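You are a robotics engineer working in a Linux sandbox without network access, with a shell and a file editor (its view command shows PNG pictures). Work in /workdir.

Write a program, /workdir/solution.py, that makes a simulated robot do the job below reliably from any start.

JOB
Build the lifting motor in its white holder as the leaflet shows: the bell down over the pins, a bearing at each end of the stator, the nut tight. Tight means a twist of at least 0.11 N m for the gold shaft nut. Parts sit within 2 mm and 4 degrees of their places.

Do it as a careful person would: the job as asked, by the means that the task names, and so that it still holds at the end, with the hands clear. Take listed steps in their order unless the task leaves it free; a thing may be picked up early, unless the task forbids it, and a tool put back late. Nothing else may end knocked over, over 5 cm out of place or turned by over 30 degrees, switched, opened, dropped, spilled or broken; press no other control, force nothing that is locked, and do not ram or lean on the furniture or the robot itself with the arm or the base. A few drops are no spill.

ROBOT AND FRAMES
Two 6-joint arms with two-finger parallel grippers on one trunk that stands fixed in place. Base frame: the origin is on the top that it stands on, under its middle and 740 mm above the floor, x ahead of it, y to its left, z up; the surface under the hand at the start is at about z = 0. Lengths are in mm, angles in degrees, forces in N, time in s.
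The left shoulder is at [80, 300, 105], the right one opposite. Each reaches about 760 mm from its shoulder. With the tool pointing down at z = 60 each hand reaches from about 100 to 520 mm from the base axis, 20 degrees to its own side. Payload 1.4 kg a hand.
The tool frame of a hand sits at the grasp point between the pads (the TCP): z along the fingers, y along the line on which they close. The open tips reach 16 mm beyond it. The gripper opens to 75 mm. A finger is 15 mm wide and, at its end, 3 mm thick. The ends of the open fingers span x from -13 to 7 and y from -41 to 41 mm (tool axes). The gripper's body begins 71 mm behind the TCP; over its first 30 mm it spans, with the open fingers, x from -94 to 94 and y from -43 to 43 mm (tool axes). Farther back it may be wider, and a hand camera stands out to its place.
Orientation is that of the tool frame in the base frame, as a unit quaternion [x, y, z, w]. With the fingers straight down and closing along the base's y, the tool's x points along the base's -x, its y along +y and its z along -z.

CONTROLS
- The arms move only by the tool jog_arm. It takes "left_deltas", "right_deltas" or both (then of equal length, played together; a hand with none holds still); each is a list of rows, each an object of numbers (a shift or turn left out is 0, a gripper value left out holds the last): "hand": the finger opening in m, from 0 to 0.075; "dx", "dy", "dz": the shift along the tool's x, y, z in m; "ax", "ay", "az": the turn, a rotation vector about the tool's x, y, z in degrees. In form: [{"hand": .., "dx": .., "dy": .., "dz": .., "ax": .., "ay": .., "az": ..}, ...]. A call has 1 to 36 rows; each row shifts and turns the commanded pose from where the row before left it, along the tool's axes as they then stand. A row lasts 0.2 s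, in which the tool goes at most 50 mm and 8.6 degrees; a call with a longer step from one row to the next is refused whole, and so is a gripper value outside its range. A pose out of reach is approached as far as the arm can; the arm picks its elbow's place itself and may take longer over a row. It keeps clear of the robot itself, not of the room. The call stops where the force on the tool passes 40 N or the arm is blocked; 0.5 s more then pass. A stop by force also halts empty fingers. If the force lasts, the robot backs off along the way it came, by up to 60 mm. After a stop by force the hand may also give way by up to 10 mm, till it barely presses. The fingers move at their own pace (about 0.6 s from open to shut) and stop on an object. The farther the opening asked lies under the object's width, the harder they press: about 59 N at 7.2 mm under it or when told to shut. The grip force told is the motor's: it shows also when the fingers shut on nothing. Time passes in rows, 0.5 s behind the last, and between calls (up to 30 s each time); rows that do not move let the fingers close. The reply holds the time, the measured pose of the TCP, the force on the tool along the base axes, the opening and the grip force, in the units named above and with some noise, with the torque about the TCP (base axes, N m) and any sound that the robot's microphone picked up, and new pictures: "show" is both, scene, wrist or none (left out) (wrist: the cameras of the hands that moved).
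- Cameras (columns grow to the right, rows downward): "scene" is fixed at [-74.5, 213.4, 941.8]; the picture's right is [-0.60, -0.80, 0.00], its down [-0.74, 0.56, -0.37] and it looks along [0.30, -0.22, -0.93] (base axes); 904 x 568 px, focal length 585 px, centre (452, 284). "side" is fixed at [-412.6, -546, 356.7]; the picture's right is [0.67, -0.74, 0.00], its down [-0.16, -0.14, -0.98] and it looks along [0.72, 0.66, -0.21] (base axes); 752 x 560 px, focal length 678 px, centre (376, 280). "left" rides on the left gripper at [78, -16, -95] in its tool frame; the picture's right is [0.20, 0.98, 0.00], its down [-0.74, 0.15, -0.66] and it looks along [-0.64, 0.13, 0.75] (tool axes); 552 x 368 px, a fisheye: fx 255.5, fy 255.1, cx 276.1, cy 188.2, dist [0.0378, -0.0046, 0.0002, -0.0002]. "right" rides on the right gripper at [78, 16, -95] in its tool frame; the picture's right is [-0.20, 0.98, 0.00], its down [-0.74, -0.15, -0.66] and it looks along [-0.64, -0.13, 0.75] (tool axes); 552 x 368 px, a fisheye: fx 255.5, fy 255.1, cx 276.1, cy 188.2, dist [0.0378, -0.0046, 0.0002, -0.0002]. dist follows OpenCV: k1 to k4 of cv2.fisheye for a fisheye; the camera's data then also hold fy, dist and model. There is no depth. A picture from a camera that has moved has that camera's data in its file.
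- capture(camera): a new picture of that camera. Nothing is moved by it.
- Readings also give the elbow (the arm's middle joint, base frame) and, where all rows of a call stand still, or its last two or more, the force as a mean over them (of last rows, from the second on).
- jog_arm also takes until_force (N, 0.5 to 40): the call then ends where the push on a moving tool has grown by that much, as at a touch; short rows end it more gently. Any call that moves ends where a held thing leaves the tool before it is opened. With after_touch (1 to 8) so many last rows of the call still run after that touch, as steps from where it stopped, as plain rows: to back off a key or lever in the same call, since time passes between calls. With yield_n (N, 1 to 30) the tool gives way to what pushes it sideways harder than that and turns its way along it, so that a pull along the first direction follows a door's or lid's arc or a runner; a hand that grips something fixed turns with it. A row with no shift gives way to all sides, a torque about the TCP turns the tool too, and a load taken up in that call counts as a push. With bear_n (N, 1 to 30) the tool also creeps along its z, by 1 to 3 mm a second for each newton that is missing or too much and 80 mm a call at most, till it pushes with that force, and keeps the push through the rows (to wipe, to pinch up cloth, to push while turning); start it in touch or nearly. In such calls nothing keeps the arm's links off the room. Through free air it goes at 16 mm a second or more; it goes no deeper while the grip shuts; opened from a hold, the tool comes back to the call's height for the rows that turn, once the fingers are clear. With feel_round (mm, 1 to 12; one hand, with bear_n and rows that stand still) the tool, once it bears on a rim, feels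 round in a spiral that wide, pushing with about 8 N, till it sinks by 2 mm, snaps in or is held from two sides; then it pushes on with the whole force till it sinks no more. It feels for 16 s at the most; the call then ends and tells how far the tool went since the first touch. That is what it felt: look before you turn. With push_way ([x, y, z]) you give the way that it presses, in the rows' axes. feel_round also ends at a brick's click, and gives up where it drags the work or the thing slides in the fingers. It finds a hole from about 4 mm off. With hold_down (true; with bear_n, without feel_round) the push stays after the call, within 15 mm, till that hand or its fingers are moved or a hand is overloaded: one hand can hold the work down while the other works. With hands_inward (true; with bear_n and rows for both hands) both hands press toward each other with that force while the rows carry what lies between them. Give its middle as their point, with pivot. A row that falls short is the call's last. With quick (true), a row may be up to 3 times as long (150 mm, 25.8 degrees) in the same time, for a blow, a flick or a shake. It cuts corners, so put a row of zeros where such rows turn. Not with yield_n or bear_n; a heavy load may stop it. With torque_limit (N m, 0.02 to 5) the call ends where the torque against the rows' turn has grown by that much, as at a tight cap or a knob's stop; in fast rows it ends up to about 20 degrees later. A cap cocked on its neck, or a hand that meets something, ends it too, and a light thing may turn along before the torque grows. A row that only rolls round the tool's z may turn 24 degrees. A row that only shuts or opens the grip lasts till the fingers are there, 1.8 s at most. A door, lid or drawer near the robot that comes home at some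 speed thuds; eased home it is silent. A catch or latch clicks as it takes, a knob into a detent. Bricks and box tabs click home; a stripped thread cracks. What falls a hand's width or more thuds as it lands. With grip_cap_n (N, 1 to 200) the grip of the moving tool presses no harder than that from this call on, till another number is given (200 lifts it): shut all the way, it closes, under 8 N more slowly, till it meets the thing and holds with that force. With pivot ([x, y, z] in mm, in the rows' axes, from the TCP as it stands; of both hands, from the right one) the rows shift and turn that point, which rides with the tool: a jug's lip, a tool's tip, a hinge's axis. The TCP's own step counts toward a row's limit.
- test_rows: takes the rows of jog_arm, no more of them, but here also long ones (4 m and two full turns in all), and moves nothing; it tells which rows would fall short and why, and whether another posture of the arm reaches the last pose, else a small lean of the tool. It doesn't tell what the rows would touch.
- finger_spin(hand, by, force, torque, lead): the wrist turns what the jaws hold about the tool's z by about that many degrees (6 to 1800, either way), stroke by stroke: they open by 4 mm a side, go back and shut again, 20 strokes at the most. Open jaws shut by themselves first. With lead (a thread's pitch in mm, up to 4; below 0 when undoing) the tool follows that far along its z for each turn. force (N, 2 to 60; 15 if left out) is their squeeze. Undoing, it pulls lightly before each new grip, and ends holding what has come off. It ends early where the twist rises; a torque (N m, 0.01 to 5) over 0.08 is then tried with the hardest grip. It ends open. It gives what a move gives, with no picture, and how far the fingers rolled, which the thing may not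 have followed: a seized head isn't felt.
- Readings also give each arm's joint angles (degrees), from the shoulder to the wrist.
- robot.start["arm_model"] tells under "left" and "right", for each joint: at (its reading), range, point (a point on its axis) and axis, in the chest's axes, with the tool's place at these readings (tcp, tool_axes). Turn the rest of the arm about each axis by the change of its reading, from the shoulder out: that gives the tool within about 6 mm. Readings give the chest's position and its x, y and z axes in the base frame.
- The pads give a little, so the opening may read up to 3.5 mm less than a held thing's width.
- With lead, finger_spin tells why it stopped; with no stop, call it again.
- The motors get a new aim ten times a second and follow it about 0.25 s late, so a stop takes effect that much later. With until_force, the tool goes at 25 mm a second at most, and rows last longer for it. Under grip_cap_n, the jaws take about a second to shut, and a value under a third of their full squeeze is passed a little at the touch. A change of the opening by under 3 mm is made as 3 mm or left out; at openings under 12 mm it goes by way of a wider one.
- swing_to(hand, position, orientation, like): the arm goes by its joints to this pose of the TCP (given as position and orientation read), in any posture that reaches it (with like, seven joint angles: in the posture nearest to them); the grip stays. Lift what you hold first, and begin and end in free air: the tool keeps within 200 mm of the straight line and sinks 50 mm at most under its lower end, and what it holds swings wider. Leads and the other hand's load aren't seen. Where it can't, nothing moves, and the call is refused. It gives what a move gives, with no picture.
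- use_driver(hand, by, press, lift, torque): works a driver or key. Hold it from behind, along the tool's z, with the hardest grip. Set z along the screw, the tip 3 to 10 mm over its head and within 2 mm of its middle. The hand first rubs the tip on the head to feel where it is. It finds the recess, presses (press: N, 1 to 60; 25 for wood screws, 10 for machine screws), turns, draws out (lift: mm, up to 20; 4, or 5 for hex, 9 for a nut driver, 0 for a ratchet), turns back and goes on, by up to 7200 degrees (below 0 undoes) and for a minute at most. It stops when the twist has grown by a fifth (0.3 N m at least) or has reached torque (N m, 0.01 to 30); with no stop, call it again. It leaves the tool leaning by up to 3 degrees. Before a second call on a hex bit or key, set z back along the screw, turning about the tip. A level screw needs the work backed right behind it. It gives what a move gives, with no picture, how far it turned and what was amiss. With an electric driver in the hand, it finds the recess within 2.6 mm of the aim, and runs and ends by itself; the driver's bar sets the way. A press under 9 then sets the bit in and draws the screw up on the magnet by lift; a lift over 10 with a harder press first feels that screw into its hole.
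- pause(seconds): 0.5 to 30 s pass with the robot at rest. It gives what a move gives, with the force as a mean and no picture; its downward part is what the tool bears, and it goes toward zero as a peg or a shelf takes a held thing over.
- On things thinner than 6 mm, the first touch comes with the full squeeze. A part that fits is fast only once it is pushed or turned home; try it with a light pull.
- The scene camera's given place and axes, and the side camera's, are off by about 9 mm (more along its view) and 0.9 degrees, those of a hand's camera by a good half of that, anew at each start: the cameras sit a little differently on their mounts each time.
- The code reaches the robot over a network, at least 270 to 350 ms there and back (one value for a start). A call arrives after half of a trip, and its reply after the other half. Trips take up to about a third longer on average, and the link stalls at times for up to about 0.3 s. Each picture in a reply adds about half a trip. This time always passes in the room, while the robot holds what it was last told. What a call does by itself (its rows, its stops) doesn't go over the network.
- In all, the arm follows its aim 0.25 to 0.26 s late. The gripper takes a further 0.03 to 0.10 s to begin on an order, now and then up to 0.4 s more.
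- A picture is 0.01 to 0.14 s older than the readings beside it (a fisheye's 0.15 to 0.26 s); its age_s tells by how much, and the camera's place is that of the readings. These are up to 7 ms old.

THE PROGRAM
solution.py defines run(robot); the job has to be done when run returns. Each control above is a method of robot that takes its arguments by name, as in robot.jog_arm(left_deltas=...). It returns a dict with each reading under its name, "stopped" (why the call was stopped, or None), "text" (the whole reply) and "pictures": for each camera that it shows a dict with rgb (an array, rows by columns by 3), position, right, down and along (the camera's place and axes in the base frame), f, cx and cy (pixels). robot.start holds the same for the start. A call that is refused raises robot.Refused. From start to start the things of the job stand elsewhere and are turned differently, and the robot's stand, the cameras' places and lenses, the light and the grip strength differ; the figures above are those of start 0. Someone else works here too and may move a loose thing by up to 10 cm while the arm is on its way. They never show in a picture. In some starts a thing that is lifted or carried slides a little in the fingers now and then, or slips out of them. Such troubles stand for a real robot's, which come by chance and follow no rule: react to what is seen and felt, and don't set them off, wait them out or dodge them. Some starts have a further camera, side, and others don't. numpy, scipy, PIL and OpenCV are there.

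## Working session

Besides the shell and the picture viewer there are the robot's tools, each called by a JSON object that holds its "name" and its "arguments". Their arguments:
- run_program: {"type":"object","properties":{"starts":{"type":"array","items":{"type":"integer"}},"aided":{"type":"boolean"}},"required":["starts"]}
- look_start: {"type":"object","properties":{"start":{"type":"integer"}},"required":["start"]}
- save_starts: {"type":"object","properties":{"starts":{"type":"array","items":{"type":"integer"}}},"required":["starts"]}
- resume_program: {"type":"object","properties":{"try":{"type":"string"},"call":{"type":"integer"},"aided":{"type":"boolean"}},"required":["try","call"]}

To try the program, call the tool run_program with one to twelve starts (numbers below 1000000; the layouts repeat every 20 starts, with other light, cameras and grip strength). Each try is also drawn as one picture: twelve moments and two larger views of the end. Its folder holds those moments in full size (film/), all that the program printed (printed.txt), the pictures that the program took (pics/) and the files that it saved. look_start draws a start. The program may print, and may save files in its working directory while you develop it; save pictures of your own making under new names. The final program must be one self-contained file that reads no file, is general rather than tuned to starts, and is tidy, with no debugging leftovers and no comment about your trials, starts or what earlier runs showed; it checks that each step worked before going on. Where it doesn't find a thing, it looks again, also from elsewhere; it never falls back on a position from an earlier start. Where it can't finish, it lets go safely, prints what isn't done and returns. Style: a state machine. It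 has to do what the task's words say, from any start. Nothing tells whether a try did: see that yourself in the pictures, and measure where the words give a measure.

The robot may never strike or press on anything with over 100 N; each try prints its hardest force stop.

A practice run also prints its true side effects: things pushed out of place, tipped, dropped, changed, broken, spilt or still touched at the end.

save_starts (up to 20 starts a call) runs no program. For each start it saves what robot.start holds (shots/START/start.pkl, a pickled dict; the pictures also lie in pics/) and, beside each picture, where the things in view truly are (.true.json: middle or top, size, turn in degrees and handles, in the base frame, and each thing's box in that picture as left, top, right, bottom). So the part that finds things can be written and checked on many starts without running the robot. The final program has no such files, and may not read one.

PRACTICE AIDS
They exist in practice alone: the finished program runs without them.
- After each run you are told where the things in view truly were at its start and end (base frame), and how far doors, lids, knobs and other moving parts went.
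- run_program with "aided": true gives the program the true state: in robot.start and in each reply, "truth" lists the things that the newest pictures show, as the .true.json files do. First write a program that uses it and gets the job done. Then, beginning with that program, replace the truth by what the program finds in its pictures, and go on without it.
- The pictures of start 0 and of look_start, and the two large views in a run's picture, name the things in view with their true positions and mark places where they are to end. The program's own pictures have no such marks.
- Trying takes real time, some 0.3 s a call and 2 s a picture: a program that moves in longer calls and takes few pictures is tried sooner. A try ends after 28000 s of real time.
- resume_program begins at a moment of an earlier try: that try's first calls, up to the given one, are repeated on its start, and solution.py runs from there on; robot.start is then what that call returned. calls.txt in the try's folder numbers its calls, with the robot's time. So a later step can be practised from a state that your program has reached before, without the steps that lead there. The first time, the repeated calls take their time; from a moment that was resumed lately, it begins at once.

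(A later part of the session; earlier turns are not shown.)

```bash
cd /workdir && cat src/f_job.py
```

```text
# ---------------------------------------------------------------- the job

class Step:
    """A step of the leaflet, with heights of the part's foot.

    It is carried at carry, meets the work at entry, is on the shaft for good under caught, is let
    go at release (up to slack higher where the hand gets no farther) and rests at seat.
    """

    def __init__(self, text, kind, carry, entry, caught, release, slack, seat):
        self.text, self.kind, self.carry, self.entry, self.caught = text, kind, carry, entry, caught
        self.release, self.slack, self.seat = release, slack, seat


STEPS = [Step("the bell over the pins", BELL, carry=46, entry=15, caught=0, release=8, slack=1.5, seat=8),
         Step("the lower bearing", BEARING, carry=66, entry=56, caught=48, release=17.5, slack=3, seat=15),
         Step("the stator", STATOR, carry=66, entry=56, caught=44, release=15, slack=2, seat=15),
         Step("the upper bearing", BEARING, carry=66, entry=56, caught=48, release=44.5, slack=4, seat=40),
         Step("the nut, tight", NUT, carry=66, entry=56, caught=57.5, release=54.4, slack=3, seat=47.7)]

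TRAVEL_Z = 86.0            # TCP height at which the empty fingers clear all the parts
HIGH_Z = 110.0             # TCP height at which a held part clears them, any way up
TABLE = np.array([200.0, 0, 0]), (350, 450)   # middle and half size of the area searched, base frame
LEVELS = {BELL: (0,), STATOR: (0,), BEARING: (20, 0), NUT: (20, 0)}   # on a peg, on the table
SPOKE_PLACE = 30.0         # a spoke's direction when the spokes lie midway between the pins
PITCH = 1.25
MOST_TROUBLES, MOST_SEARCHES = 8, 16    # in one step, before the job is given up
TIGHT = 0.22               # twist to be read beyond the wrist's own friction, N m
# Postures for calibration: height, yaw, and more reach and lean.
LOOKS = ((105, 0, 0), (105, -50, 0), (105, 50, 0), (90, 0, 15), (70, 0, 0), (125, -25, 5), (125, 25, 5), (90, 0, -10))
LEANS = (0, 8, 15, 22, 28)
MOST_LEAN = 32             # the hand's body just clears the table
YAWS = np.arange(-100, 101, 20)
# Where a part that stands on something is moved to, in turn, to find its way in.
SEARCH = [np.zeros(3)] * 3 + [r * toward(a) for r, n in ((1.2, 6), (2.4, 10)) for a in np.arange(n) * 360 / n]


def is_off_holder(part):
    return np.linalg.norm(np.maximum(np.abs(part.foot[:2]) - PLATE_HALF, 0)) > 0.7 * part.kind.radius


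class Job:
    """The state machine: each state is a method that returns the next state."""

    def __init__(self, robot):
        self.link = Link(robot)
        self.arms = [Arm(self.link, side) for side in ("left", "right")]
        self.done = 0               # steps finished
        self.troubles = self.searches = self.retries = 0   # in this step
        self.axis = np.zeros(3)     # where the motor's axis meets the table
        self.scene = self.arm = self.part = None
        self.rejected = []          # places where a part seemed to be and was not
        self.hunted = []            # places where a fallen part was looked for
        self.yaw = self.lean = 0.0  # the working hand's attitude
        self.lost_at = None         # where the part left the fingers
        self.before = None          # the scene at the beginning of the step
        self.passing = False        # whether the part is only being brought into reach
        self.spoke = 0.0            # a spoke of the held bell, from the hand's yaw
        self.push = 0.0             # how far the command lies below the hand that presses
        self.strokes, self.turned, self.free_twists = None, 0.0, []

    @property
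    def step(self):
        return STEPS[self.done]

    def run(self):
        state = self.survey
        while state is not None:
            log('%6.1f' % self.link.last['clock'], state.__name__, self.link.calls)  #D
            try:
                state = state()
            except Trouble as trouble:
                print(f"{state.__name__}: {trouble}")
                log('TROUBLE', trouble)  #D
                self.troubles += 1
                if self.troubles > MOST_TROUBLES + 2:
                    break
                state = self.recover if self.troubles <= MOST_TROUBLES else self.give_up
        left = [step.text for step in STEPS[self.done:]]
        print("Not done: " + "; ".join(left) if left else "The motor is built and the nut is tight.")

    # -- helpers

    def park(self, arm):
        """Draws an arm back, and swings it out no farther than clears the mat and the leaflet."""
        if self.scene is None:
            pose = arm.from_polar(190, arm.polar(*arm.pose())[1], 150)
        else:
            poses = [arm.from_polar(190, arm.outward * bearing, 150) for bearing in (0, 15, 30, 45)]
            pose = next((pose for pose in poses if arm.room(*pose)[0] > 65
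                         and not MAT_Y[0] - 110 < pose[1][1] < MAT_Y[-1] + 90), poses[-1])
        if np.linalg.norm(arm.pose()[1] - pose[1]) > 30:
            arm.rise(TRAVEL_Z)
            arm.travel(*pose)

    def take_turn(self, arm):
        """Clears the table for one arm."""
        for other in self.arms:
            if other is not arm:
                self.park(other)
        self.arm = arm

    def lookouts(self, bearings):
        """Brings each hand's camera, in turn, to places from which it overlooks the table."""
        for arm in self.arms:
            self.take_turn(arm)
            for bearing in bearings:
                pose = arm.from_polar(190, -arm.outward * bearing, 150)
                if arm.room(*pose)[0] > 10:
                    arm.travel(*pose)
                    yield arm

    def scene_view(self):
        view = View(self.link.picture("scene"))
        view.R, view.t = self.scene.R, self.scene.t
        lock_on_mat(view, (3, 2))
        self.scene = view
        return view

    def stance(self, arm, place, poses_at, yaws=None, cost=lambda yaw: 0):
        """The handiest yaw at which an arm gets to poses_at(yaw), over a place; None if there is none."""
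        bearing = heading(place - arm.foot())
        if apart(place, arm.foot()) > 600:
            return None
        yaws = bearing + YAWS if yaws is None else yaws
        ranked = sorted(yaws, key=lambda yaw: arm.crowding(poses_at(yaw)) + cost(yaw) + (wrap(yaw - bearing) / 60) ** 2)
        return next((yaw for yaw in ranked if arm.can_reach(poses_at(yaw))), None)

    def stubbing(self, part, yaw):
        """How deep the open fingertips would reach into the holder or the motor, round a loose part."""
        tips = [part.foot + toward(yaw + side) * (part.kind.radius + 12) - self.axis for side in (90, -90)]
        built = max([RING.top] + [step.seat + step.kind.top for step in STEPS[:self.done]])
        heights = [built if apart(tip, (0, 0)) < BELL.radius + 7 else RING.top if apart(tip, (0, 0)) < RING.radius + 7
                   else PLATE_TOP * (np.abs(tip[:2]).max() < PLATE_HALF + 7) for tip in tips]
        return max(max(heights) - part.foot[2] - part.kind.tips, 0)

    def nearest(self, *places):
        """The arms, first the one that has to stretch less."""
        return sorted(self.arms, key=lambda arm: max(apart(arm.foot(), place) for place in places))

    def is_loose(self, view, seen):
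        """Whether a find is neither a drawing on the leaflet nor a piece of the robot."""
        posts = [(-self.link.origin, 60)] + [(arm.foot(), 70) for arm in self.arms]
        return (not self.link.leaflet.hides(view, seen.middle())
                and all(apart(seen.foot, place) > radius for place, radius in posts))

    def standing(self, view, middle, half, least, count):
        """Parts for this step that stand upright, clear of the holder."""
        kind = self.step.kind
        found = [seen for level in LEVELS[kind] for seen in find_parts(view, kind, middle, half, level, count)
                 if seen.quality > least and self.is_loose(view, seen) and is_off_holder(seen)
                 and all(apart(seen.foot, place) > 15 for place in self.rejected)]
        log('   found', [(s.foot.round(1), round(s.quality, 2)) for s in found])  #D
        return found

    def choose(self, views):
        """Takes the best standing part of the first view that shows one."""
        for view in views:
            self.before = self.before or view
            found = self.standing(view, TABLE[0] - self.link.origin, TABLE[1], 0.45, 12)
            if found:
                self.part = max(found, key=lambda seen: seen.quality)
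                return True
        return False

    def lose(self, place):
        """Notes that the part doesn't stand upright at this place, but may lie near it."""
        self.lost_at = at_height(place, 0)
        self.rejected.append(place)

    def look_round(self, place):
        """Close views of a place from several sides."""
        for lean in LEANS[::2]:
            for arm in self.nearest(place):
                bearing = heading(place - arm.foot())
                poses = [(attitude(bearing + yaw, lean), at_height(place, HIGH_Z)) for yaw in (-80, -40, 0, 40, 80)]
                poses = [pose for pose in poses if arm.crowding([pose]) < 8 and arm.can_reach([pose])]
                if len(poses) > 1:
                    self.take_turn(arm)
                    arm.open(75)
                    return [arm.travel(*pose, look=True) for pose in poses]
        return []

    def stroke(self, arm):
        """The yaws, from and to, of the widest good stroke on the nut; None if there is none."""
        nut, bearing = Seen(NUT, at_height(self.axis, STEPS[-1].seat)), heading(self.axis - arm.foot())
        for width in (110, 80, 55):
            def poses_at(yaw):
                return [grip_pose(nut, yaw + width / 2, 0, 20)] + [
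                    grip_pose(nut, yaw + width * share, 0, 8) for share in (0.5, 0.25, 0, -0.25, -0.5)]

            yaw = self.stance(arm, self.axis, poses_at, bearing + np.arange(-80, 81, 10))
            if yaw is not None:
                return yaw + width / 2, yaw - width / 2
        return None

    def free_spots(self):
        """Bare places of the mat, first those that have room round them and that both hands reach."""
        colour, grid = self.scene.from_above(self.scene.colour, (40, 30), (110, 270), 2, 0)
        colour = cv2.medianBlur(colour, 5) + 0.01
        shade = colour.mean(-1)
        bare = (np.abs(colour / shade[..., None] - 1).max(-1) < 0.12) & (shade > 0.5) & (shade < 1.4)
        bare &= np.abs(grid).max(-1) > PLATE_HALF
        room = 2 * cv2.distanceTransform(np.pad(bare, 1).astype(np.uint8), cv2.DIST_L2, 5)[1:-1, 1:-1]
        reach = np.max([np.linalg.norm(grid - arm.foot(), axis=-1) for arm in self.arms], 0)
        headroom = self.link.leaflet.distance(grid + HIGH_Z * UP)
        cost = (10 * np.maximum(58 - room, 0) + np.maximum(reach - 380, 0) + 2 * np.maximum(120 - headroom, 0)
                + np.linalg.norm(grid, axis=-1) / 10)
        spots = []
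        while len(spots) < 5:
            spots.append(grid.reshape(-1, 3)[cost.argmin()])
            cost[np.linalg.norm(grid - spots[-1], axis=-1) < 35] = np.inf
        return spots

    def on_axis(self, view):
        """The step's part at any height on the motor's axis, which is taken from the parts under it."""
        step, axis = self.step, self.axis
        if self.done:
            under = STEPS[0 if self.done < 3 else 2]
            seen = fit_part(view, Seen(under.kind, at_height(axis, under.seat)), (2, 2, 0.05), 0.1)
            log('   under', seen.foot, seen.quality)  #D
            axis = seen.foot if seen.quality > 0.3 and apart(seen.foot, axis) < 2.5 else axis
        play = (0.25, 0.25, 3) if self.done else (1, 1, 3)
        fits = [fit_part(view, Seen(step.kind, at_height(axis, z)), play, 3)
                for z in np.arange(step.seat, step.entry + 1, 2.5)]
        return max(fits, key=lambda seen: seen.quality)

    def is_on_shaft(self):
        """Whether the held part is so far on that pulling it off might lift the motor."""
        foot = self.arm.hold.part().foot
        return apart(foot, self.axis) < 4 and foot[2] < self.step.caught

    # -- states

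    def survey(self):
        """Draws both arms back and finds the holder, the mat and the leaflet."""
        for arm in self.arms:
            self.park(arm)
        cameras = chain(["scene"] * 2, (arm.side for arm in self.lookouts((40, 60))))
        for camera in cameras:
            view = View(self.link.picture(camera))
            origin, _ = find_holder(view, (250, 0), (150, 250))
            view.t = view.t - origin
            if lock_from_holder(view, (10, 10), self.link.rng) is not None:
                self.link.origin, self.link.leaflet = origin, Leaflet(view)
                if camera != "scene":
                    view = View(self.link.picture("scene"))
                    view.t = view.t - origin
                self.scene = view
                return self.calibrate
        raise Trouble("the holder is nowhere to be seen")

    def calibrate(self):
        """Each arm looks at the holder in several postures to learn where its fingers truly are."""
        for arm in self.nearest(self.axis)[::-1]:
            if arm.finger_views:
                continue
            self.take_turn(arm)
            arm.open(75)
            reach, bearing = np.clip(apart(arm.foot(), self.axis) - 40, 190, 400), heading(-arm.foot())
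            lean = 0 if reach < 350 else 12
            views = []
            for z, yaw, more in LOOKS:
                pose = arm.from_polar(reach + more, bearing, z, yaw, lean + more)
                if sum(view.locked for view in views) < 5 and arm.can_reach([pose]):
                    views.append(arm.travel(*pose, look=True))
            fingers = find_fingers(views, arm.mount, arm.width()) if views else None
            if fingers is None or len(arm.looks) < 3:
                raise Trouble(f"the {arm.side} hand's camera doesn't show its fingers and the mat")
            arm.finger_views = [fingers]
            arm.calibrate()
            log(arm.side, [v.locked for v in views], arm.errors)  #D
        return self.find

    def find(self):
        """Finds the next part in the scene camera's picture."""
        self.searches += 1
        if self.searches > MOST_SEARCHES:
            raise Trouble(f"the {self.step.kind.name} keeps getting away")
        for arm in self.arms:
            self.park(arm)
        if self.choose(self.scene_view() for _ in range(2)):
            return self.plan
        return self.scan if self.lost_at is None else self.hunt

    def scan(self):
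        """Looks over the table with the hands' cameras."""
        if self.choose(arm.look() for arm in self.lookouts((0, 30, 60, 90))):
            return self.plan
        self.rejected.clear()
        raise Trouble(f"no {self.step.kind.name} is to be seen")

    def hunt(self):
        """Looks for a part that has fallen: where the scene has changed, and where it was lost."""
        kind, lost_at = self.step.kind, self.lost_at
< truncated lines 298-384 >
...an, 'yaw', wrap(yaw - heading(part.foot - arm.foot())), goal)  #D
            self.take_turn(arm)
            self.yaw, self.lean = yaw, lean
            return self.approach
        self.rejected.append(part.foot)
        raise Trouble(f"the {part.kind.name} is out of reach")

    def approach(self):
        """Hovers over the part and looks at it from there: it may have been moved."""
        arm, kind = self.arm, self.part.kind
        R, p = grip_pose(self.part, self.yaw, self.lean)
        arm.open(2 * kind.radius + 22)
        view = arm.travel(R, at_height(p, TRAVEL_Z), look=True)
        keep('hover', arm, view)  #D
        found = self.standing(view, self.part.foot, (130, 130), 0.55, 6)
        if not found:
            self.rejected.append(self.part.foot)
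            return self.find
        part = max(found, key=lambda seen: seen.quality - min(apart(seen.foot, self.part.foot), 40) / 200)
        moved, self.part = np.linalg.norm(part.foot - self.part.foot), part
        return self.plan if moved > 15 else self.grip

    def grip(self):
        """Goes down round the part in two stages, looking each time, and shuts the fingers."""
        arm, part = self.arm, self.part
        kind = part.kind

        def refit(view):
            return fit_part(view, slide_to_edges(view, part, 3), (3, 3, 0.1), 0.2)

        for above in (kind.top - kind.tips + 6, 0):
            arm.settle(*grip_pose(part, self.yaw, self.lean, above), within=1.5 if above else 0.6)
            part = refit(arm.look())
            keep('pre', arm, arm.view)  #D
            log('   pre', part.foot, part.quality, arm.view.tool[1] - grip_pose(part, self.yaw, self.lean, above)[1], arm.view.locked)  #D
            if part.quality < 0.38:
                self.lose(part.foot)
                raise Trouble(f"the {kind.name} is no longer between the fingers")
        arm.settle(*grip_pose(part, self.yaw, self.lean), within=0.7)
        part = refit(arm.jog([{"hand": 0.0}], look=True))
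        keep('grip', arm, arm.view)  #D
        log('   gripped', part.foot, part.quality, arm.width(), arm.view.tool[1])  #D
        if not -4.5 < arm.width() - 2 * kind.radius < 1.5 or part.quality < 0.35:
            self.lose(part.foot)
            raise Trouble(f"the fingers didn't shut on the {kind.name}")
        arm.hold = Hold(arm, arm.view, part, self.lean)
        self.part = arm.hold.watch(arm.view)
        return self.lift

    def lift(self):
        arm, hold = self.arm, self.arm.hold
        rise = self.step.carry - self.part.foot[2]
        hold.watch(arm.shift(14 * UP, 3, look=True))
        self.part = hold.watch(arm.shift(max(rise - 14, 0) * UP, 6, look=True))
        if hold.kind is BELL:
            self.spoke = wrap(spoke_angle(arm.view, self.part)[0] - yaw_of(arm.pose()[0]), 60)
        return self.set_down if self.passing else self.carry

    def carry(self):
        """Brings the part over the holder, turned as it has to go on."""
        arm, hold, step = self.arm, self.arm.hold, self.step
        over, seated = at_height(self.axis, step.carry), at_height(self.axis, step.release)
        if hold.kind is NUT:
            self.strokes = self.stroke(arm)
            self.yaw = self.strokes and self.strokes[0]
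        else:
            yaws = SPOKE_PLACE - self.spoke + np.arange(0, 360, 60) if hold.kind is BELL else None
            self.yaw = self.stance(arm, self.axis, lambda yaw: [hold.pose_for(yaw, p) for p in (over, seated)], yaws)
        if self.yaw is None:
            raise Trouble(f"the {hold.kind.name} can't be held upright over the holder")
        hold.watch(arm.travel(*hold.pose_for(self.yaw, over), look=True))
        return self.align

    def align(self):
        """Holds the part upright just over its way in, by the pictures."""
        arm, hold = self.arm, self.arm.hold
        for above in (7, 3, 3, 3):
            arm.settle(*hold.pose_for(self.yaw, at_height(self.axis, self.step.entry + above)), within=0.1 + above / 8)
            view = arm.look()
            self.part = hold.watch(view)
            if hold.kind is BELL:
                off = wrap(SPOKE_PLACE - spoke_angle(view, self.part)[0], 60)
                log('   spokes off', off)  #D
                self.yaw += off * (abs(off) > 4)
            if above < 5 and apart(self.part.foot, self.axis) < 0.7 and self.part.tilt() < 1:
                break
        return self.lower

    def lower(self):
        """Lowers the part with a light push; where it stands on something, it is moved about."""
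        arm, hold, step = self.arm, self.arm.hold, self.step
        part, push, stuck = self.part, 0.0, 0
        while True:
            gap, entered = part.foot[2] - step.release, part.foot[2] < step.entry - 3
            pressed = push > 0.6 * arm.lead()
            if hold.kind is NUT:
                home = pressed and gap < step.slack and apart(part.foot, self.axis) < 0.7 + 0.1 * stuck
            else:
                home = gap < 0.5 or (pressed and gap < step.slack)
            if home or (stuck == len(SEARCH) and self.is_on_shaft()):
                break
            if stuck == len(SEARCH):
                arm.shift((push + max(step.entry + 3 - part.foot[2], 0)) * UP, 2)
                self.retries += 1
                if self.retries % 3:
                    return self.align
                raise Trouble(f"the {hold.kind.name} doesn't go down past {part.foot[2]:.0f} mm")
            descent = max(0.0, min(gap + arm.lead(), 10 if entered and not stuck else arm.lead()) - push)
            aside = at_height(self.axis + SEARCH[stuck] - part.foot, 0) * (1.5 if stuck else 0.5)
            before = arm.pose()[1][2]
            part = hold.watch(arm.shift(aside - descent * UP, 2.5, look=True))
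            sunk = before - arm.pose()[1][2]
            push += descent - sunk
            stuck = stuck + 1 if sunk < 1 and push > 0.6 * arm.lead() else 0
            log('   lower %.1f push %.1f stuck %d' % (descent, push, stuck))  #D
        self.push, self.part = max(push, 0.0), part
        if hold.kind is NUT:
            arm.hold, self.lost_at, self.turned = None, self.axis, 0.0
            return self.screw
        return self.release

    def let_go(self):
        """Eases the push, opens the fingers a little and draws them straight up."""
        arm, hold = self.arm, self.arm.hold
        arm.shift(max(self.push - 1.5, 0.0) * UP)
        arm.hold, self.lost_at = None, at_height(hold.part().foot, 0)
        arm.open(hold.kind.opening)
        arm.rise(TRAVEL_Z)

    def release(self):
        self.let_go()
        return self.check

    def check(self):
        """Sees that the part sits at its height, upright."""
        arm, step = self.arm, self.step
        part = self.on_axis(arm.jog([], look=True))
        keep('check', arm, arm.view)  #D
        log('   CHECK', part.foot, part.axis[:2] * 57.3, part.quality, part.foot[2] - step.seat)  #D
        if part.quality < 0.4:
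            raise Trouble(f"the {step.kind.name} isn't on the holder's axis")
        if part.foot[2] > step.seat + 1.8:
            self.part, self.retries = part, self.retries + 1
            if step.kind is NUT or self.retries > 8:
                raise Trouble(f"the {step.kind.name} stands {part.foot[2] - step.seat:.0f} mm too high")
            return self.pick_up if step.kind is BELL and self.retries % 2 == 0 else self.press_home
        if step.kind is BELL:
            bell = fit_part(arm.view, Seen(BELL, at_height(self.axis, step.seat)), (2, 2, 0.05), 0.1)
            self.axis = at_height(bell.foot, 0)
            log('   axis', self.axis)  #D
        self.done += 1
        self.troubles = self.searches = self.retries = 0
        self.lost_at = self.before = None
        self.rejected, self.hunted = [], []
        return self.find if self.done < len(STEPS) else self.clear

    def press_home(self):
        """Pushes a part that hangs high down with the fingertips, one on each side of the shaft."""
        arm, step = self.arm, self.step
        R = attitude(self.yaw, self.lean)
        arm.open({BELL: 52, STATOR: 28}.get(step.kind, 13))
        high = self.part.foot[2] + step.kind.top + PAD_TO_TIP
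        arm.settle(R, at_height(self.axis, max(high, step.entry + PAD_TO_TIP) + 4) - R @ PAD)
        depth = arm.pose()[1][2] + (R @ PAD)[2] - (step.seat + step.kind.top + PAD_TO_TIP) + arm.lead()
        arm.shift(-depth * UP, 2)
        arm.stir(1.5)
        arm.shift(depth * UP)
        arm.rise(TRAVEL_Z)
        return self.check

    def screw(self):
        """One stroke on the nut, with a light push."""
        arm = self.arm
        start, end = self.strokes
        R, p = arm.pose()
        yaws = np.linspace(0, wrap(end - yaw_of(R)), 5)[1:]
        poses = [(turn([0, 0, yaw]) @ R, p + yaw / 360 * PITCH * UP) for yaw in yaws]
        reply = arm.jog(arm.rows(poses), torque_limit=0.15)
        self.turned += wrap(yaw_of(R) - yaw_of(arm.pose()[0]))
        log('   stroke', self.turned, arm.pose()[1], arm.twist(), arm.force(), reply['stopped'])  #D
        if reply["stopped"]:
            self.push = 0.0
            return self.tighten
        self.free_twists.append(arm.twist())
        return self.regrip

    def regrip(self):
        """Opens, rolls back, sees how far the nut has come, and takes it again."""
        arm, step = self.arm, self.step
        arm.shift(max(self.push - 1.5, 0.0) * UP)
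        self.push = 0.0
        arm.open(NUT.opening)
        here = yaw_of(arm.pose()[0])
        poses = [grip_pose(self.part, here + share * wrap(self.strokes[0] - here), 0) for share in (0.25, 0.5, 0.75, 1)]
        view = arm.jog(arm.rows(poses), look=True)
        keep('nut', arm, view)  #D
        nut = self.on_axis(view)
        log('   nut', nut.foot, nut.axis[:2] * 57.3, nut.quality, view.tool[1] - poses[-1][1], view.locked)  #D
        if nut.quality < 0.35:
            raise Trouble("the nut isn't on the shaft")
        if self.turned > 4500:
            raise Trouble("the nut turns without getting tight")
        self.part = Seen(NUT, at_height(self.axis, nut.foot[2]))
        arm.settle(*grip_pose(self.part, self.strokes[0], 0), within=1.0)
        arm.jog([{"hand": 0.0}])
        if nut.foot[2] > step.release - 1.2:
            self.push = 0.6 * arm.lead()
            arm.shift(-self.push * UP)
            if self.turned > 700:
                arm.stir(2.5)
        return self.screw

    def tighten(self):
        """Turns on in small steps, reading the twist at rest after each."""
        arm = self.arm
        friction = np.median(self.free_twists) if self.free_twists else 0.1
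        twists = []
        while len(twists) < 2 or min(twists[-2:]) < TIGHT:
            if wrap(yaw_of(arm.pose()[0]) - self.strokes[1]) < -8 or (len(twists) > 8 and max(twists[-3:]) < 0.07):
                return self.regrip
            arm.jog([row((0, 0, 0), (0, 0, 1.2)), {}, {}])
            self.turned += 1.2
            twists.append(arm.twist() - friction)
            log('   twist', arm.twist(), friction, yaw_of(arm.pose()[0]))  #D
        print(f"The nut takes a twist of {min(twists[-2:]):.2f} N m.")
        arm.jog([row((0, 0, 0), (0, 0, -1.5))])
        arm.open(NUT.opening)
        arm.rise(TRAVEL_Z + 4)
        return self.check

    def put_down(self):
        """Lowers the held part till it touches, and lets go."""
        arm, hold = self.arm, self.arm.hold
        for pace, spare in ((5, 10), (2, -arm.lead()), (2, -arm.lead())):
            part = hold.part()
            gap = lowest(part.kind, part.foot, part.axis)
            if gap > max(spare, 3):
                arm.shift((spare - gap) * UP, pace, until_force=7)
            log('   put_down', gap, arm.force())  #D
        self.push = 0.0
        self.let_go()

    def set_down(self):
        """Stands the held part, as upright as the wrist can turn it, on a bare place of the mat."""
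        arm, hold = self.arm, self.arm.hold
        arm.rise(HIGH_Z)
        for most in (MOST_LEAN, 20, 10):
            lean = np.clip(hold.upright_lean(), -most, most)
            for spot in self.free_spots():
                def poses_at(yaw):
                    return [(attitude(yaw, lean), spot + z * UP) for z in (HIGH_Z, 16 + hold.kind.tips)]

                yaw = self.stance(arm, spot, poses_at)
                if yaw is not None:
                    log('   set_down', spot, lean, hold.upright_lean())  #D
                    arm.travel(*poses_at(yaw)[0], look=True)
                    self.put_down()
                    self.rejected.clear()
                    return self.find
        raise Trouble(f"there is no bare place for the {hold.kind.name}")

    def recover(self):
        """Gets the hand free, with nothing in it, and starts the step again."""
        arm = self.arm
        if arm:
            if arm.hold and not arm.hold.lost() and not self.is_on_shaft():
                return self.set_down
            if arm.hold:
                self.lost_at = at_height(arm.hold.part().foot, 0)
            arm.hold, self.push = None, 0.0
            arm.open(arm.width() + 7)
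            arm.rise(HIGH_Z)
        if self.scene is None:
            return self.survey
        if not all(arm.finger_views for arm in self.arms):
            return self.calibrate
        return self.review if self.lost_at is not None and apart(self.lost_at, self.axis) < 70 else self.find

    def review(self):
        """Looks whether the step's part is on the motor's axis after all."""
        step = self.step
        seated = Seen(step.kind, at_height(self.axis, step.release))
        for lean, arm in product(LEANS, self.nearest(self.axis)):
            def poses_at(yaw):
                R, p = grip_pose(seated, yaw, lean)
                return [(R, at_height(p, TRAVEL_Z + 4)), (R, p)]

            yaw = self.stance(arm, self.axis, poses_at)
            if yaw is None:
                continue
            self.take_turn(arm)
            self.yaw, self.lean = yaw, lean
            arm.open(step.kind.opening)
            self.part = self.on_axis(arm.travel(*poses_at(yaw)[0], look=True))
            keep('review', arm, arm.view)  #D
            log('   review', self.part.foot, self.part.quality)  #D
            if self.part.quality < 0.45 or apart(self.part.foot, self.axis) > 2.5:
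                break
            if step.kind is not NUT:
                return self.check
            self.strokes = self.stroke(arm)
            if self.strokes:
                return self.regrip
        return self.find

    def give_up(self):
        """Puts down what the hand holds: on a bare place, or else where it is."""
        if self.recover() == self.set_down:
            if self.troubles == MOST_TROUBLES + 1:
                self.set_down()
            else:
                self.put_down()
        return self.clear

    def clear(self):
        for arm in self.arms:
            self.park(arm)


def run(robot):
    Job(robot).run()
```

```bash
cd /workdir && sed -n 295,390p src/f_job.py
```

```text
    def hunt(self):
        """Looks for a part that has fallen: where the scene has changed, and where it was lost."""
        kind, lost_at = self.step.kind, self.lost_at
        places = [place for place in newcomers(self.before, self.scene, kind, TABLE[0] - self.link.origin, TABLE[1])
                  if self.is_loose(self.scene, Seen(kind, place))]

        def rank(place):
            visits = sum(apart(place, other) < 30 for other in self.hunted)
            return visits // 2, place is lost_at, apart(place, lost_at)

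        for place in sorted(places[:3] + [lost_at], key=rank):
            self.hunted.append(place)
            views = self.look_round(place)
            if not views:
                continue
            self.part = part = fit_stray(views, kind, place, 50 if place is lost_at else 25, self.link.rng)
            for view in views: keep('lying', self.arm, view, kind=kind.name, place=place)  #D
            log('   stray', place, part.foot, part.tilt(), heading(part.axis), part.quality)  #D
            rests = lowest(kind, part.foot, part.axis) < 25 or not is_off_holder(part)
            if part.quality > 0.35 and rests:
                self.rejected.clear()
                level = min(LEVELS[kind], key=lambda level: abs(part.foot[2] - level))
                if part.tilt() > 12 or abs(part.foot[2] - level) > 4 or not is_off_holder(part):
                    return self.pick_up
                self.part = Seen(kind, at_height(part.foot, level))
                return self.plan
        return self.scan

    def pick_up(self):
        """Takes a part as it lies: at best across its axis, leaning so that the wrist can turn it upright."""
        part, kind = self.part, self.part.kind

        def askew(yaw):
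            return abs(part.axis @ toward(yaw + 90))

        def cost(yaw):
            return 100 * (askew(yaw) * (1 - askew(yaw) ** 2)) ** 2 + 5 * self.stubbing(part, yaw)

        lean_ranges = (-MOST_LEAN, MOST_LEAN), (-15, 15), (0, 0), (22, 22), (-18, -18)
        for across, leans, arm in product((True, False), lean_ranges, self.nearest(part.foot)):
            def lean_at(yaw):
                wanted = -np.degrees(np.arctan2(part.axis @ toward(yaw), part.axis[2])) / 2
                return np.clip(wanted * across, *leans)

            def poses_at(yaw):
                R, p = grip_pose(part, yaw, lean_at(yaw), -3 * np.hypot(*part.axis[:2]))
                return [(R, at_height(p, HIGH_Z)), (R, at_height(p, max(p[2], 17)))]

            yaws = heading(part.foot - arm.foot()) + np.arange(-120, 121, 8)
            yaw = self.stance(arm, part.foot, poses_at, [yaw for yaw in yaws if (askew(yaw) < 0.3) == across], cost)
            if yaw is not None:
                log('   pick_up', arm.side, across, wrap(yaw - heading(part.foot - arm.foot())), lean_at(yaw), self.stubbing(part, yaw))  #D
                self.take_turn(arm)
                self.yaw, self.lean = yaw, lean_at(yaw)
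                return self.take(*poses_at(yaw))
        raise Trouble(f"the fallen {kind.name} is out of reach")

    def take(self, over, low):
        """Goes down round a fallen part, no farther than the fingers get, and shuts them."""
        arm, kind = self.arm, self.part.kind
        arm.open(2 * kind.radius + 25)
        arm.travel(*over, look=True)
        arm.settle(low[0], low[1] + (2 * kind.radius + 5) * UP, within=1.5)
        arm.look()
        arm.jog(arm.rows([low], 3), until_force=9)
        log('   take', arm.pose()[1] - low[1], arm.force())  #D
        view = arm.jog([{"hand": 0.0}], look=True)
        keep('take', arm, view)  #D
        if not kind.top - 4 < arm.width() < 2 * kind.radius + 10:
            raise Trouble(f"the fingers didn't shut on the fallen {kind.name}")
        arm.hold = Hold(arm, view, self.part, self.lean)
        return self.set_down

    def plan(self):
        """Chooses the arm and its attitude; a part that no arm can both take and fit is passed on."""
        part, step = self.part, self.step
        goals = [at_height(self.axis, step.release)] + self.free_spots()
        for goal, lean, arm in product(goals, LEANS, self.nearest(part.foot, self.axis)):
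            def poses_at(foot):
                low, rise = Seen(part.kind, foot), max(step.carry, 66 - part.kind.tips) - foot[2] + 2
                return lambda yaw: [grip_pose(low, yaw, lean, rise), grip_pose(low, yaw, lean)]

            self.passing = goal is not goals[0]
            screwing = step.kind is NUT and not self.passing
            if screwing and lean:
                continue
            yaw = self.stance(arm, part.foot, poses_at(part.foot), cost=lambda yaw: 5 * self.stubbing(part, yaw))
            if yaw is None or (self.stroke(arm) if screwing else self.stance(arm, goal, poses_at(goal))) is None:
                continue
            log('   plan', arm.side, 'lean', lean, 'yaw', wrap(yaw - heading(part.foot - arm.foot())), goal)  #D
            self.take_turn(arm)
            self.yaw, self.lean = yaw, lean
            return self.approach
        self.rejected.append(part.foot)
        raise Trouble(f"the {part.kind.name} is out of reach")
```

```bash
cd /workdir && cat src/c_stray.py src/e_hold.py
```

```text
# ---------------------------------------------------------------- parts that have fallen

# How well a surface goes with a pixel that is plain, red, gold, blue, green or black.
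REDDISH, SPOKES, STEEL = (-1, 1, 0, -1, -1, -0.8), (-0.2, 0.6, 0, -1, -1, 0), (0.1, -0.4, 0, -1, -1, 0.15)
GOLDEN, WINDING, SEAL = (-1, -1, 1, -1, -1, -0.6), (-0.6, -0.3, 1.5, -1, 0, 0.1), (-0.5, -1, -1, 1.5, -1, -0.3)
TEETH, BLACK, RACE = (-0.4, -1, 0.2, -1, 1.5, 0.1), (-0.8, -1, -0.3, -1, -0.5, 0.5), (0.3, -0.4, 0, -1, -1, -0.1)
# A part's rings and tubes, each as (radii, heights, look).
SURFACES = {
    BELL: [(29, (0, 24.5), REDDISH), ((26.5, 29), 24.5, REDDISH), ((0, 9), 0, REDDISH), ((9, 25), 0, SPOKES),
           ((25, 29), 0, REDDISH), (25.2, (4, 24), STEEL), (4, (4, 48), STEEL)],
    STATOR: [(24.8, (3, 13), TEETH), (23, (0, 17), WINDING), ((14, 24), 15, WINDING), ((14, 24), 1, WINDING),
             (22.4, (20, 31), BLACK), ((0, 22.4), 31, BLACK), ((0, 22.4), 20, BLACK), ((0, 14), 0, BLACK)],
    NUT: [(13.3, (7, 16), GOLDEN), ((4, 13.3), 16, GOLDEN), ((4, 13.3), 7, GOLDEN), (7, (0, 7), GOLDEN)],
    BEARING: [(11, (0, 7), RACE), ((5.8, 9.5), 7, SEAL), ((5.8, 9.5), 0, SEAL)]}


def newcomers(before, now, kind, middle, half):
    """Places, best first, where a patch of a part's colour shows that an earlier view hasn't."""
    (old, _), (new, grid) = (view.from_above(view.colour, middle, half, 2, kind.radius / 2) for view in (before, now))
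    changed = np.abs(np.log((new + 0.2) / (old + 0.2))).max(-1) > 0.3
    coloured = colour_mask(new, kind)
    alone = cv2.GaussianBlur(coloured.astype(np.float32), (0, 0), kind.radius * 0.75) < 0.55
    mask = changed & coloured & alone & now.inside(now.project(grid))
    score = cv2.GaussianBlur(mask.astype(np.float32), (0, 0), kind.radius / 4)
    best = (score == cv2.dilate(score, np.ones((int(kind.radius),) * 2))) & (score > 0.15)
    log('   newcomers', grid[best], score[best])  #D
    return [at_height(place, 0) for place in grid[best][np.argsort(-score[best])]]


def hues(colour, kind):
    """The class of each colour: plain, red, gold, blue, green or black."""
    r, g, b = np.moveaxis(colour, -1, 0)
    gold = colour_mask(colour, NUT) if kind is NUT else (r > 1.4 * b + 0.08) & (r > g) & (g < 0.8)
    return np.select([(r > 1.7 * g) & (r > 0.25) & (g < 1.4 * b + 0.03), gold, colour_mask(colour, BEARING),
                      (g > 1.08 * r + 0.01) & (g > 1.06 * b + 0.01), r + g + b < 1.4], [1, 2, 3, 4, 5], 0)


def lowest(kind, feet, axes):
    """Height of a part's lowest point, for each pose."""
    rims = np.array([(np.max(radius), height) for radius, z, _ in SURFACES[kind] for height in np.atleast_1d(z)])
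    up = axes[..., 2:]
    return feet[..., 2] + (rims[:, 1] * up - rims[:, 0] * np.sqrt(1.0001 - up ** 2)).min(-1)


def trace(kind, eye, rays, feet, axes):
    """For trial poses of a part, the surface that each ray meets first; -1 where it meets none."""
    offset, axes = (eye - feet).astype(np.float32), axes.astype(np.float32)
    height, climb = (offset * axes).sum(1, keepdims=True), axes @ rays.T + 1e-6
    a, b = 1.0001 - climb ** 2, offset @ rays.T - height * climb
    nearest = -b / a
    miss = (offset ** 2).sum(1, keepdims=True) - height ** 2 + b * nearest    # squared, from the axis
    first, met = np.full(climb.shape, np.inf, np.float32), np.full(climb.shape, -1)
    for k, (radius, z, _) in enumerate(SURFACES[kind]):
        if np.isscalar(z):
            t = (z - height) / climb
            off = miss + a * (t - nearest) ** 2
            hits = [(t, (off > radius[0] ** 2) & (off < radius[1] ** 2))]
        else:
            half = np.sqrt(np.maximum(radius ** 2 - miss, 0) / a)
            hits = [(t, (half > 0) & (np.abs(height - sum(z) / 2 + t * climb) < (z[1] - z[0]) / 2))
                    for t in (nearest - half, nearest + half)]
        for t, hit in hits:
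            hit &= t < first
            first[hit], met[hit] = t[hit], k
    return met


def fit_stray(views, kind, place, play, rng):
    """A part that lies any way up within play mm of a place, from the colours in several views."""
    looks = np.array([look for _, _, look in SURFACES[kind]] + [[0] * 6])

    def scorer(middle, half, step):
        sights = []
        for view in views:
            scale = view.focal[0] / np.linalg.norm(middle - view.t)
            pixels = view.project(middle) + scale * np.mgrid[-half:half:step, -half:half:step].reshape(2, -1).T
            pixels = pixels[view.inside(pixels, 2)]
            colour = sample(cv2.GaussianBlur(view.colour, (0, 0), 0.7), pixels)
            sights.append((view.t, view.rays(pixels).astype(np.float32), hues(colour, kind)))

        def score(middles, axes):
            met = [(trace(kind, eye, rays, middles - axes * kind.top / 2, axes), hue) for eye, rays, hue in sights]
            return sum(looks[m, hue].sum(1) for m, hue in met), sum(looks.max(1)[m].sum(1) for m, _ in met)

        return score

    def climb(score, middles, axes, spread, keep):
        """Each pose gives way to the best of its near variants; the best poses are kept."""
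        shifts, tips = rng.normal(size=(2, len(middles), 30, 3)) * np.minimum(np.arange(30), 1)[:, None]
        middles, axes = middles[:, None] + spread * kind.radius * shifts, unit(axes[:, None] + 1.5 * spread * tips)
        middles[..., 2] -= np.minimum(lowest(kind, middles - axes * kind.top / 2, axes) + 2, 0)
        scores = np.array([score(*trials)[0] for trials in zip(middles, axes)])
        order = np.argsort(-scores.max(1))[:keep]
        return middles[order, scores[order].argmax(1)], axes[order, scores[order].argmax(1)]

    score = scorer(at_height(place, 25), play + kind.radius + 20, kind.radius / 5)
    middles = at_height(place, 30) + rng.uniform(-1, 1, (200, 3)) * (play, play, 28)
    poses = middles, unit(rng.normal(size=(200, 3)))
    for spread, keep in ((0.3, 70), (0.2, 40), (0.15, 24), (0.1, 16), (0.08, 12)):
        poses = climb(score, *poses, spread, keep)
    score = scorer(poses[0][0], 1.7 * kind.radius, kind.radius / 13)
    poses = np.tile(poses[0], (2, 1)), np.vstack([poses[1], -poses[1]])
    for spread, keep in ((0.08, 24), (0.06, 16), (0.05, 10), (0.04, 6), (0.03, 4), (0.02, 2), (0.015, 1), (0.01, 1)):
        poses = climb(score, *poses, spread, keep)
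    (got,), (most,), (middle,), (axis,) = *score(*poses), *poses
    if kind is BEARING and axis[2] < 0:     # it is the same either way up
        axis = -axis
    return Seen(kind, middle - axis * kind.top / 2, axis, float(got / (most + 1)))


# ---------------------------------------------------------------- a part in the fingers

PAD = np.array([0.0, 0.0, 11.0])   # the point of the pads, in the tool's axes, that grips
PAD_TO_TIP = 4.0


def grip_pose(part, yaw, lean, above=0.0):
    """The tool's pose that grips a standing part, or that far above it."""
    R, pad = attitude(yaw, lean), part.foot + part.axis * (part.kind.tips + PAD_TO_TIP)
    return R, at_height(pad, max(pad[2], 1.5 + 0.1 * abs(lean) + PAD_TO_TIP) + above) - R @ PAD


class Hold:
    """Where a gripped part sits, in the axes of the hand's camera."""

    def __init__(self, arm, view, part, lean):
        self.arm, self.kind, self.lean, self.width = arm, part.kind, lean, arm.width()
        self.note(view, part)
        self.biases = []    # how far a free fit lies from the part while it sits still

    def note(self, view, part):
        self.foot, self.axis = (part.foot - view.t) @ view.R, part.axis @ view.R

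    def lost(self):
        return self.arm.width() < self.width - 4

    def watch(self, view):
        """The part as this view shows it; a slide in the fingers is noted."""
        expected = Seen(self.kind, view.t + view.R @ self.foot, view.R @ self.axis)
        still = fit_part(view, expected, (1, 1, 0.02), 0.02)
        moved = np.linalg.norm(still.foot - expected.foot)
        sits_still = moved < 0.7 and still.quality > 0.35
        frame = attitude(yaw_of(view.tool[0]))
        loose = self.kind is not BEARING    # a bearing's size tells too little: it is taken to slide straight down
        start = expected if sits_still else slide_to_edges(view, expected, 14, frame.T[::2] * [[loose], [1]])
        free = fit_part(view, start, (4 if loose else 0.2, 0.3, 8), (0.3, 4 if loose else 0.3, 0.3), frame, expected)
        log('     watch', expected.foot, expected.axis[:2] * 57.3, 'still %.2f %.2f' % (moved, still.quality), 'slid', (free.middle() - expected.middle()) @ view.tool[0], (np.cross(expected.axis, free.axis) @ view.tool[0] * 57.3)[1].round(1), '%.2f' % free.quality, self.arm.force(), self.arm.width())  #D
        keep('watch', self.arm, view, expected=expected.__dict__ | {'kind': self.kind.name})  #D
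        if sits_still:
            self.biases.append((free.middle() - expected.middle()) @ view.R)
            return expected
        free.foot -= view.R @ np.median(self.biases or [np.zeros(3)], 0)
        if free.quality > max(0.45, still.quality + 0.04) and np.linalg.norm(free.foot - expected.foot) > 1.2:
            log('     SLID')  #D
            self.note(view, free)
            return free
        if max(still.quality, free.quality) < 0.25:
            raise Trouble(f"the {self.kind.name} doesn't show upright in the fingers")
        return expected

    def part(self):
        """Where the part is now."""
        (R, p), (Rm, pm) = self.arm.pose(), self.arm.true_mount()
        return Seen(self.kind, p + R @ (pm + Rm @ self.foot), R @ Rm @ self.axis)

    def upright_lean(self):
        """The hand's lean at which the part stands upright."""
        x, _, z = self.arm.true_mount()[0] @ self.axis
        return np.degrees(np.arctan2(-x, -z))

    def pose_for(self, yaw, foot):
        """The tool's pose that holds the part upright with its foot there."""
        Rm, pm = self.arm.true_mount()
        R = attitude(yaw, self.lean)
        R = tip_over(R @ Rm @ self.axis).T @ R
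        return R, foot - R @ (pm + Rm @ self.foot)
```

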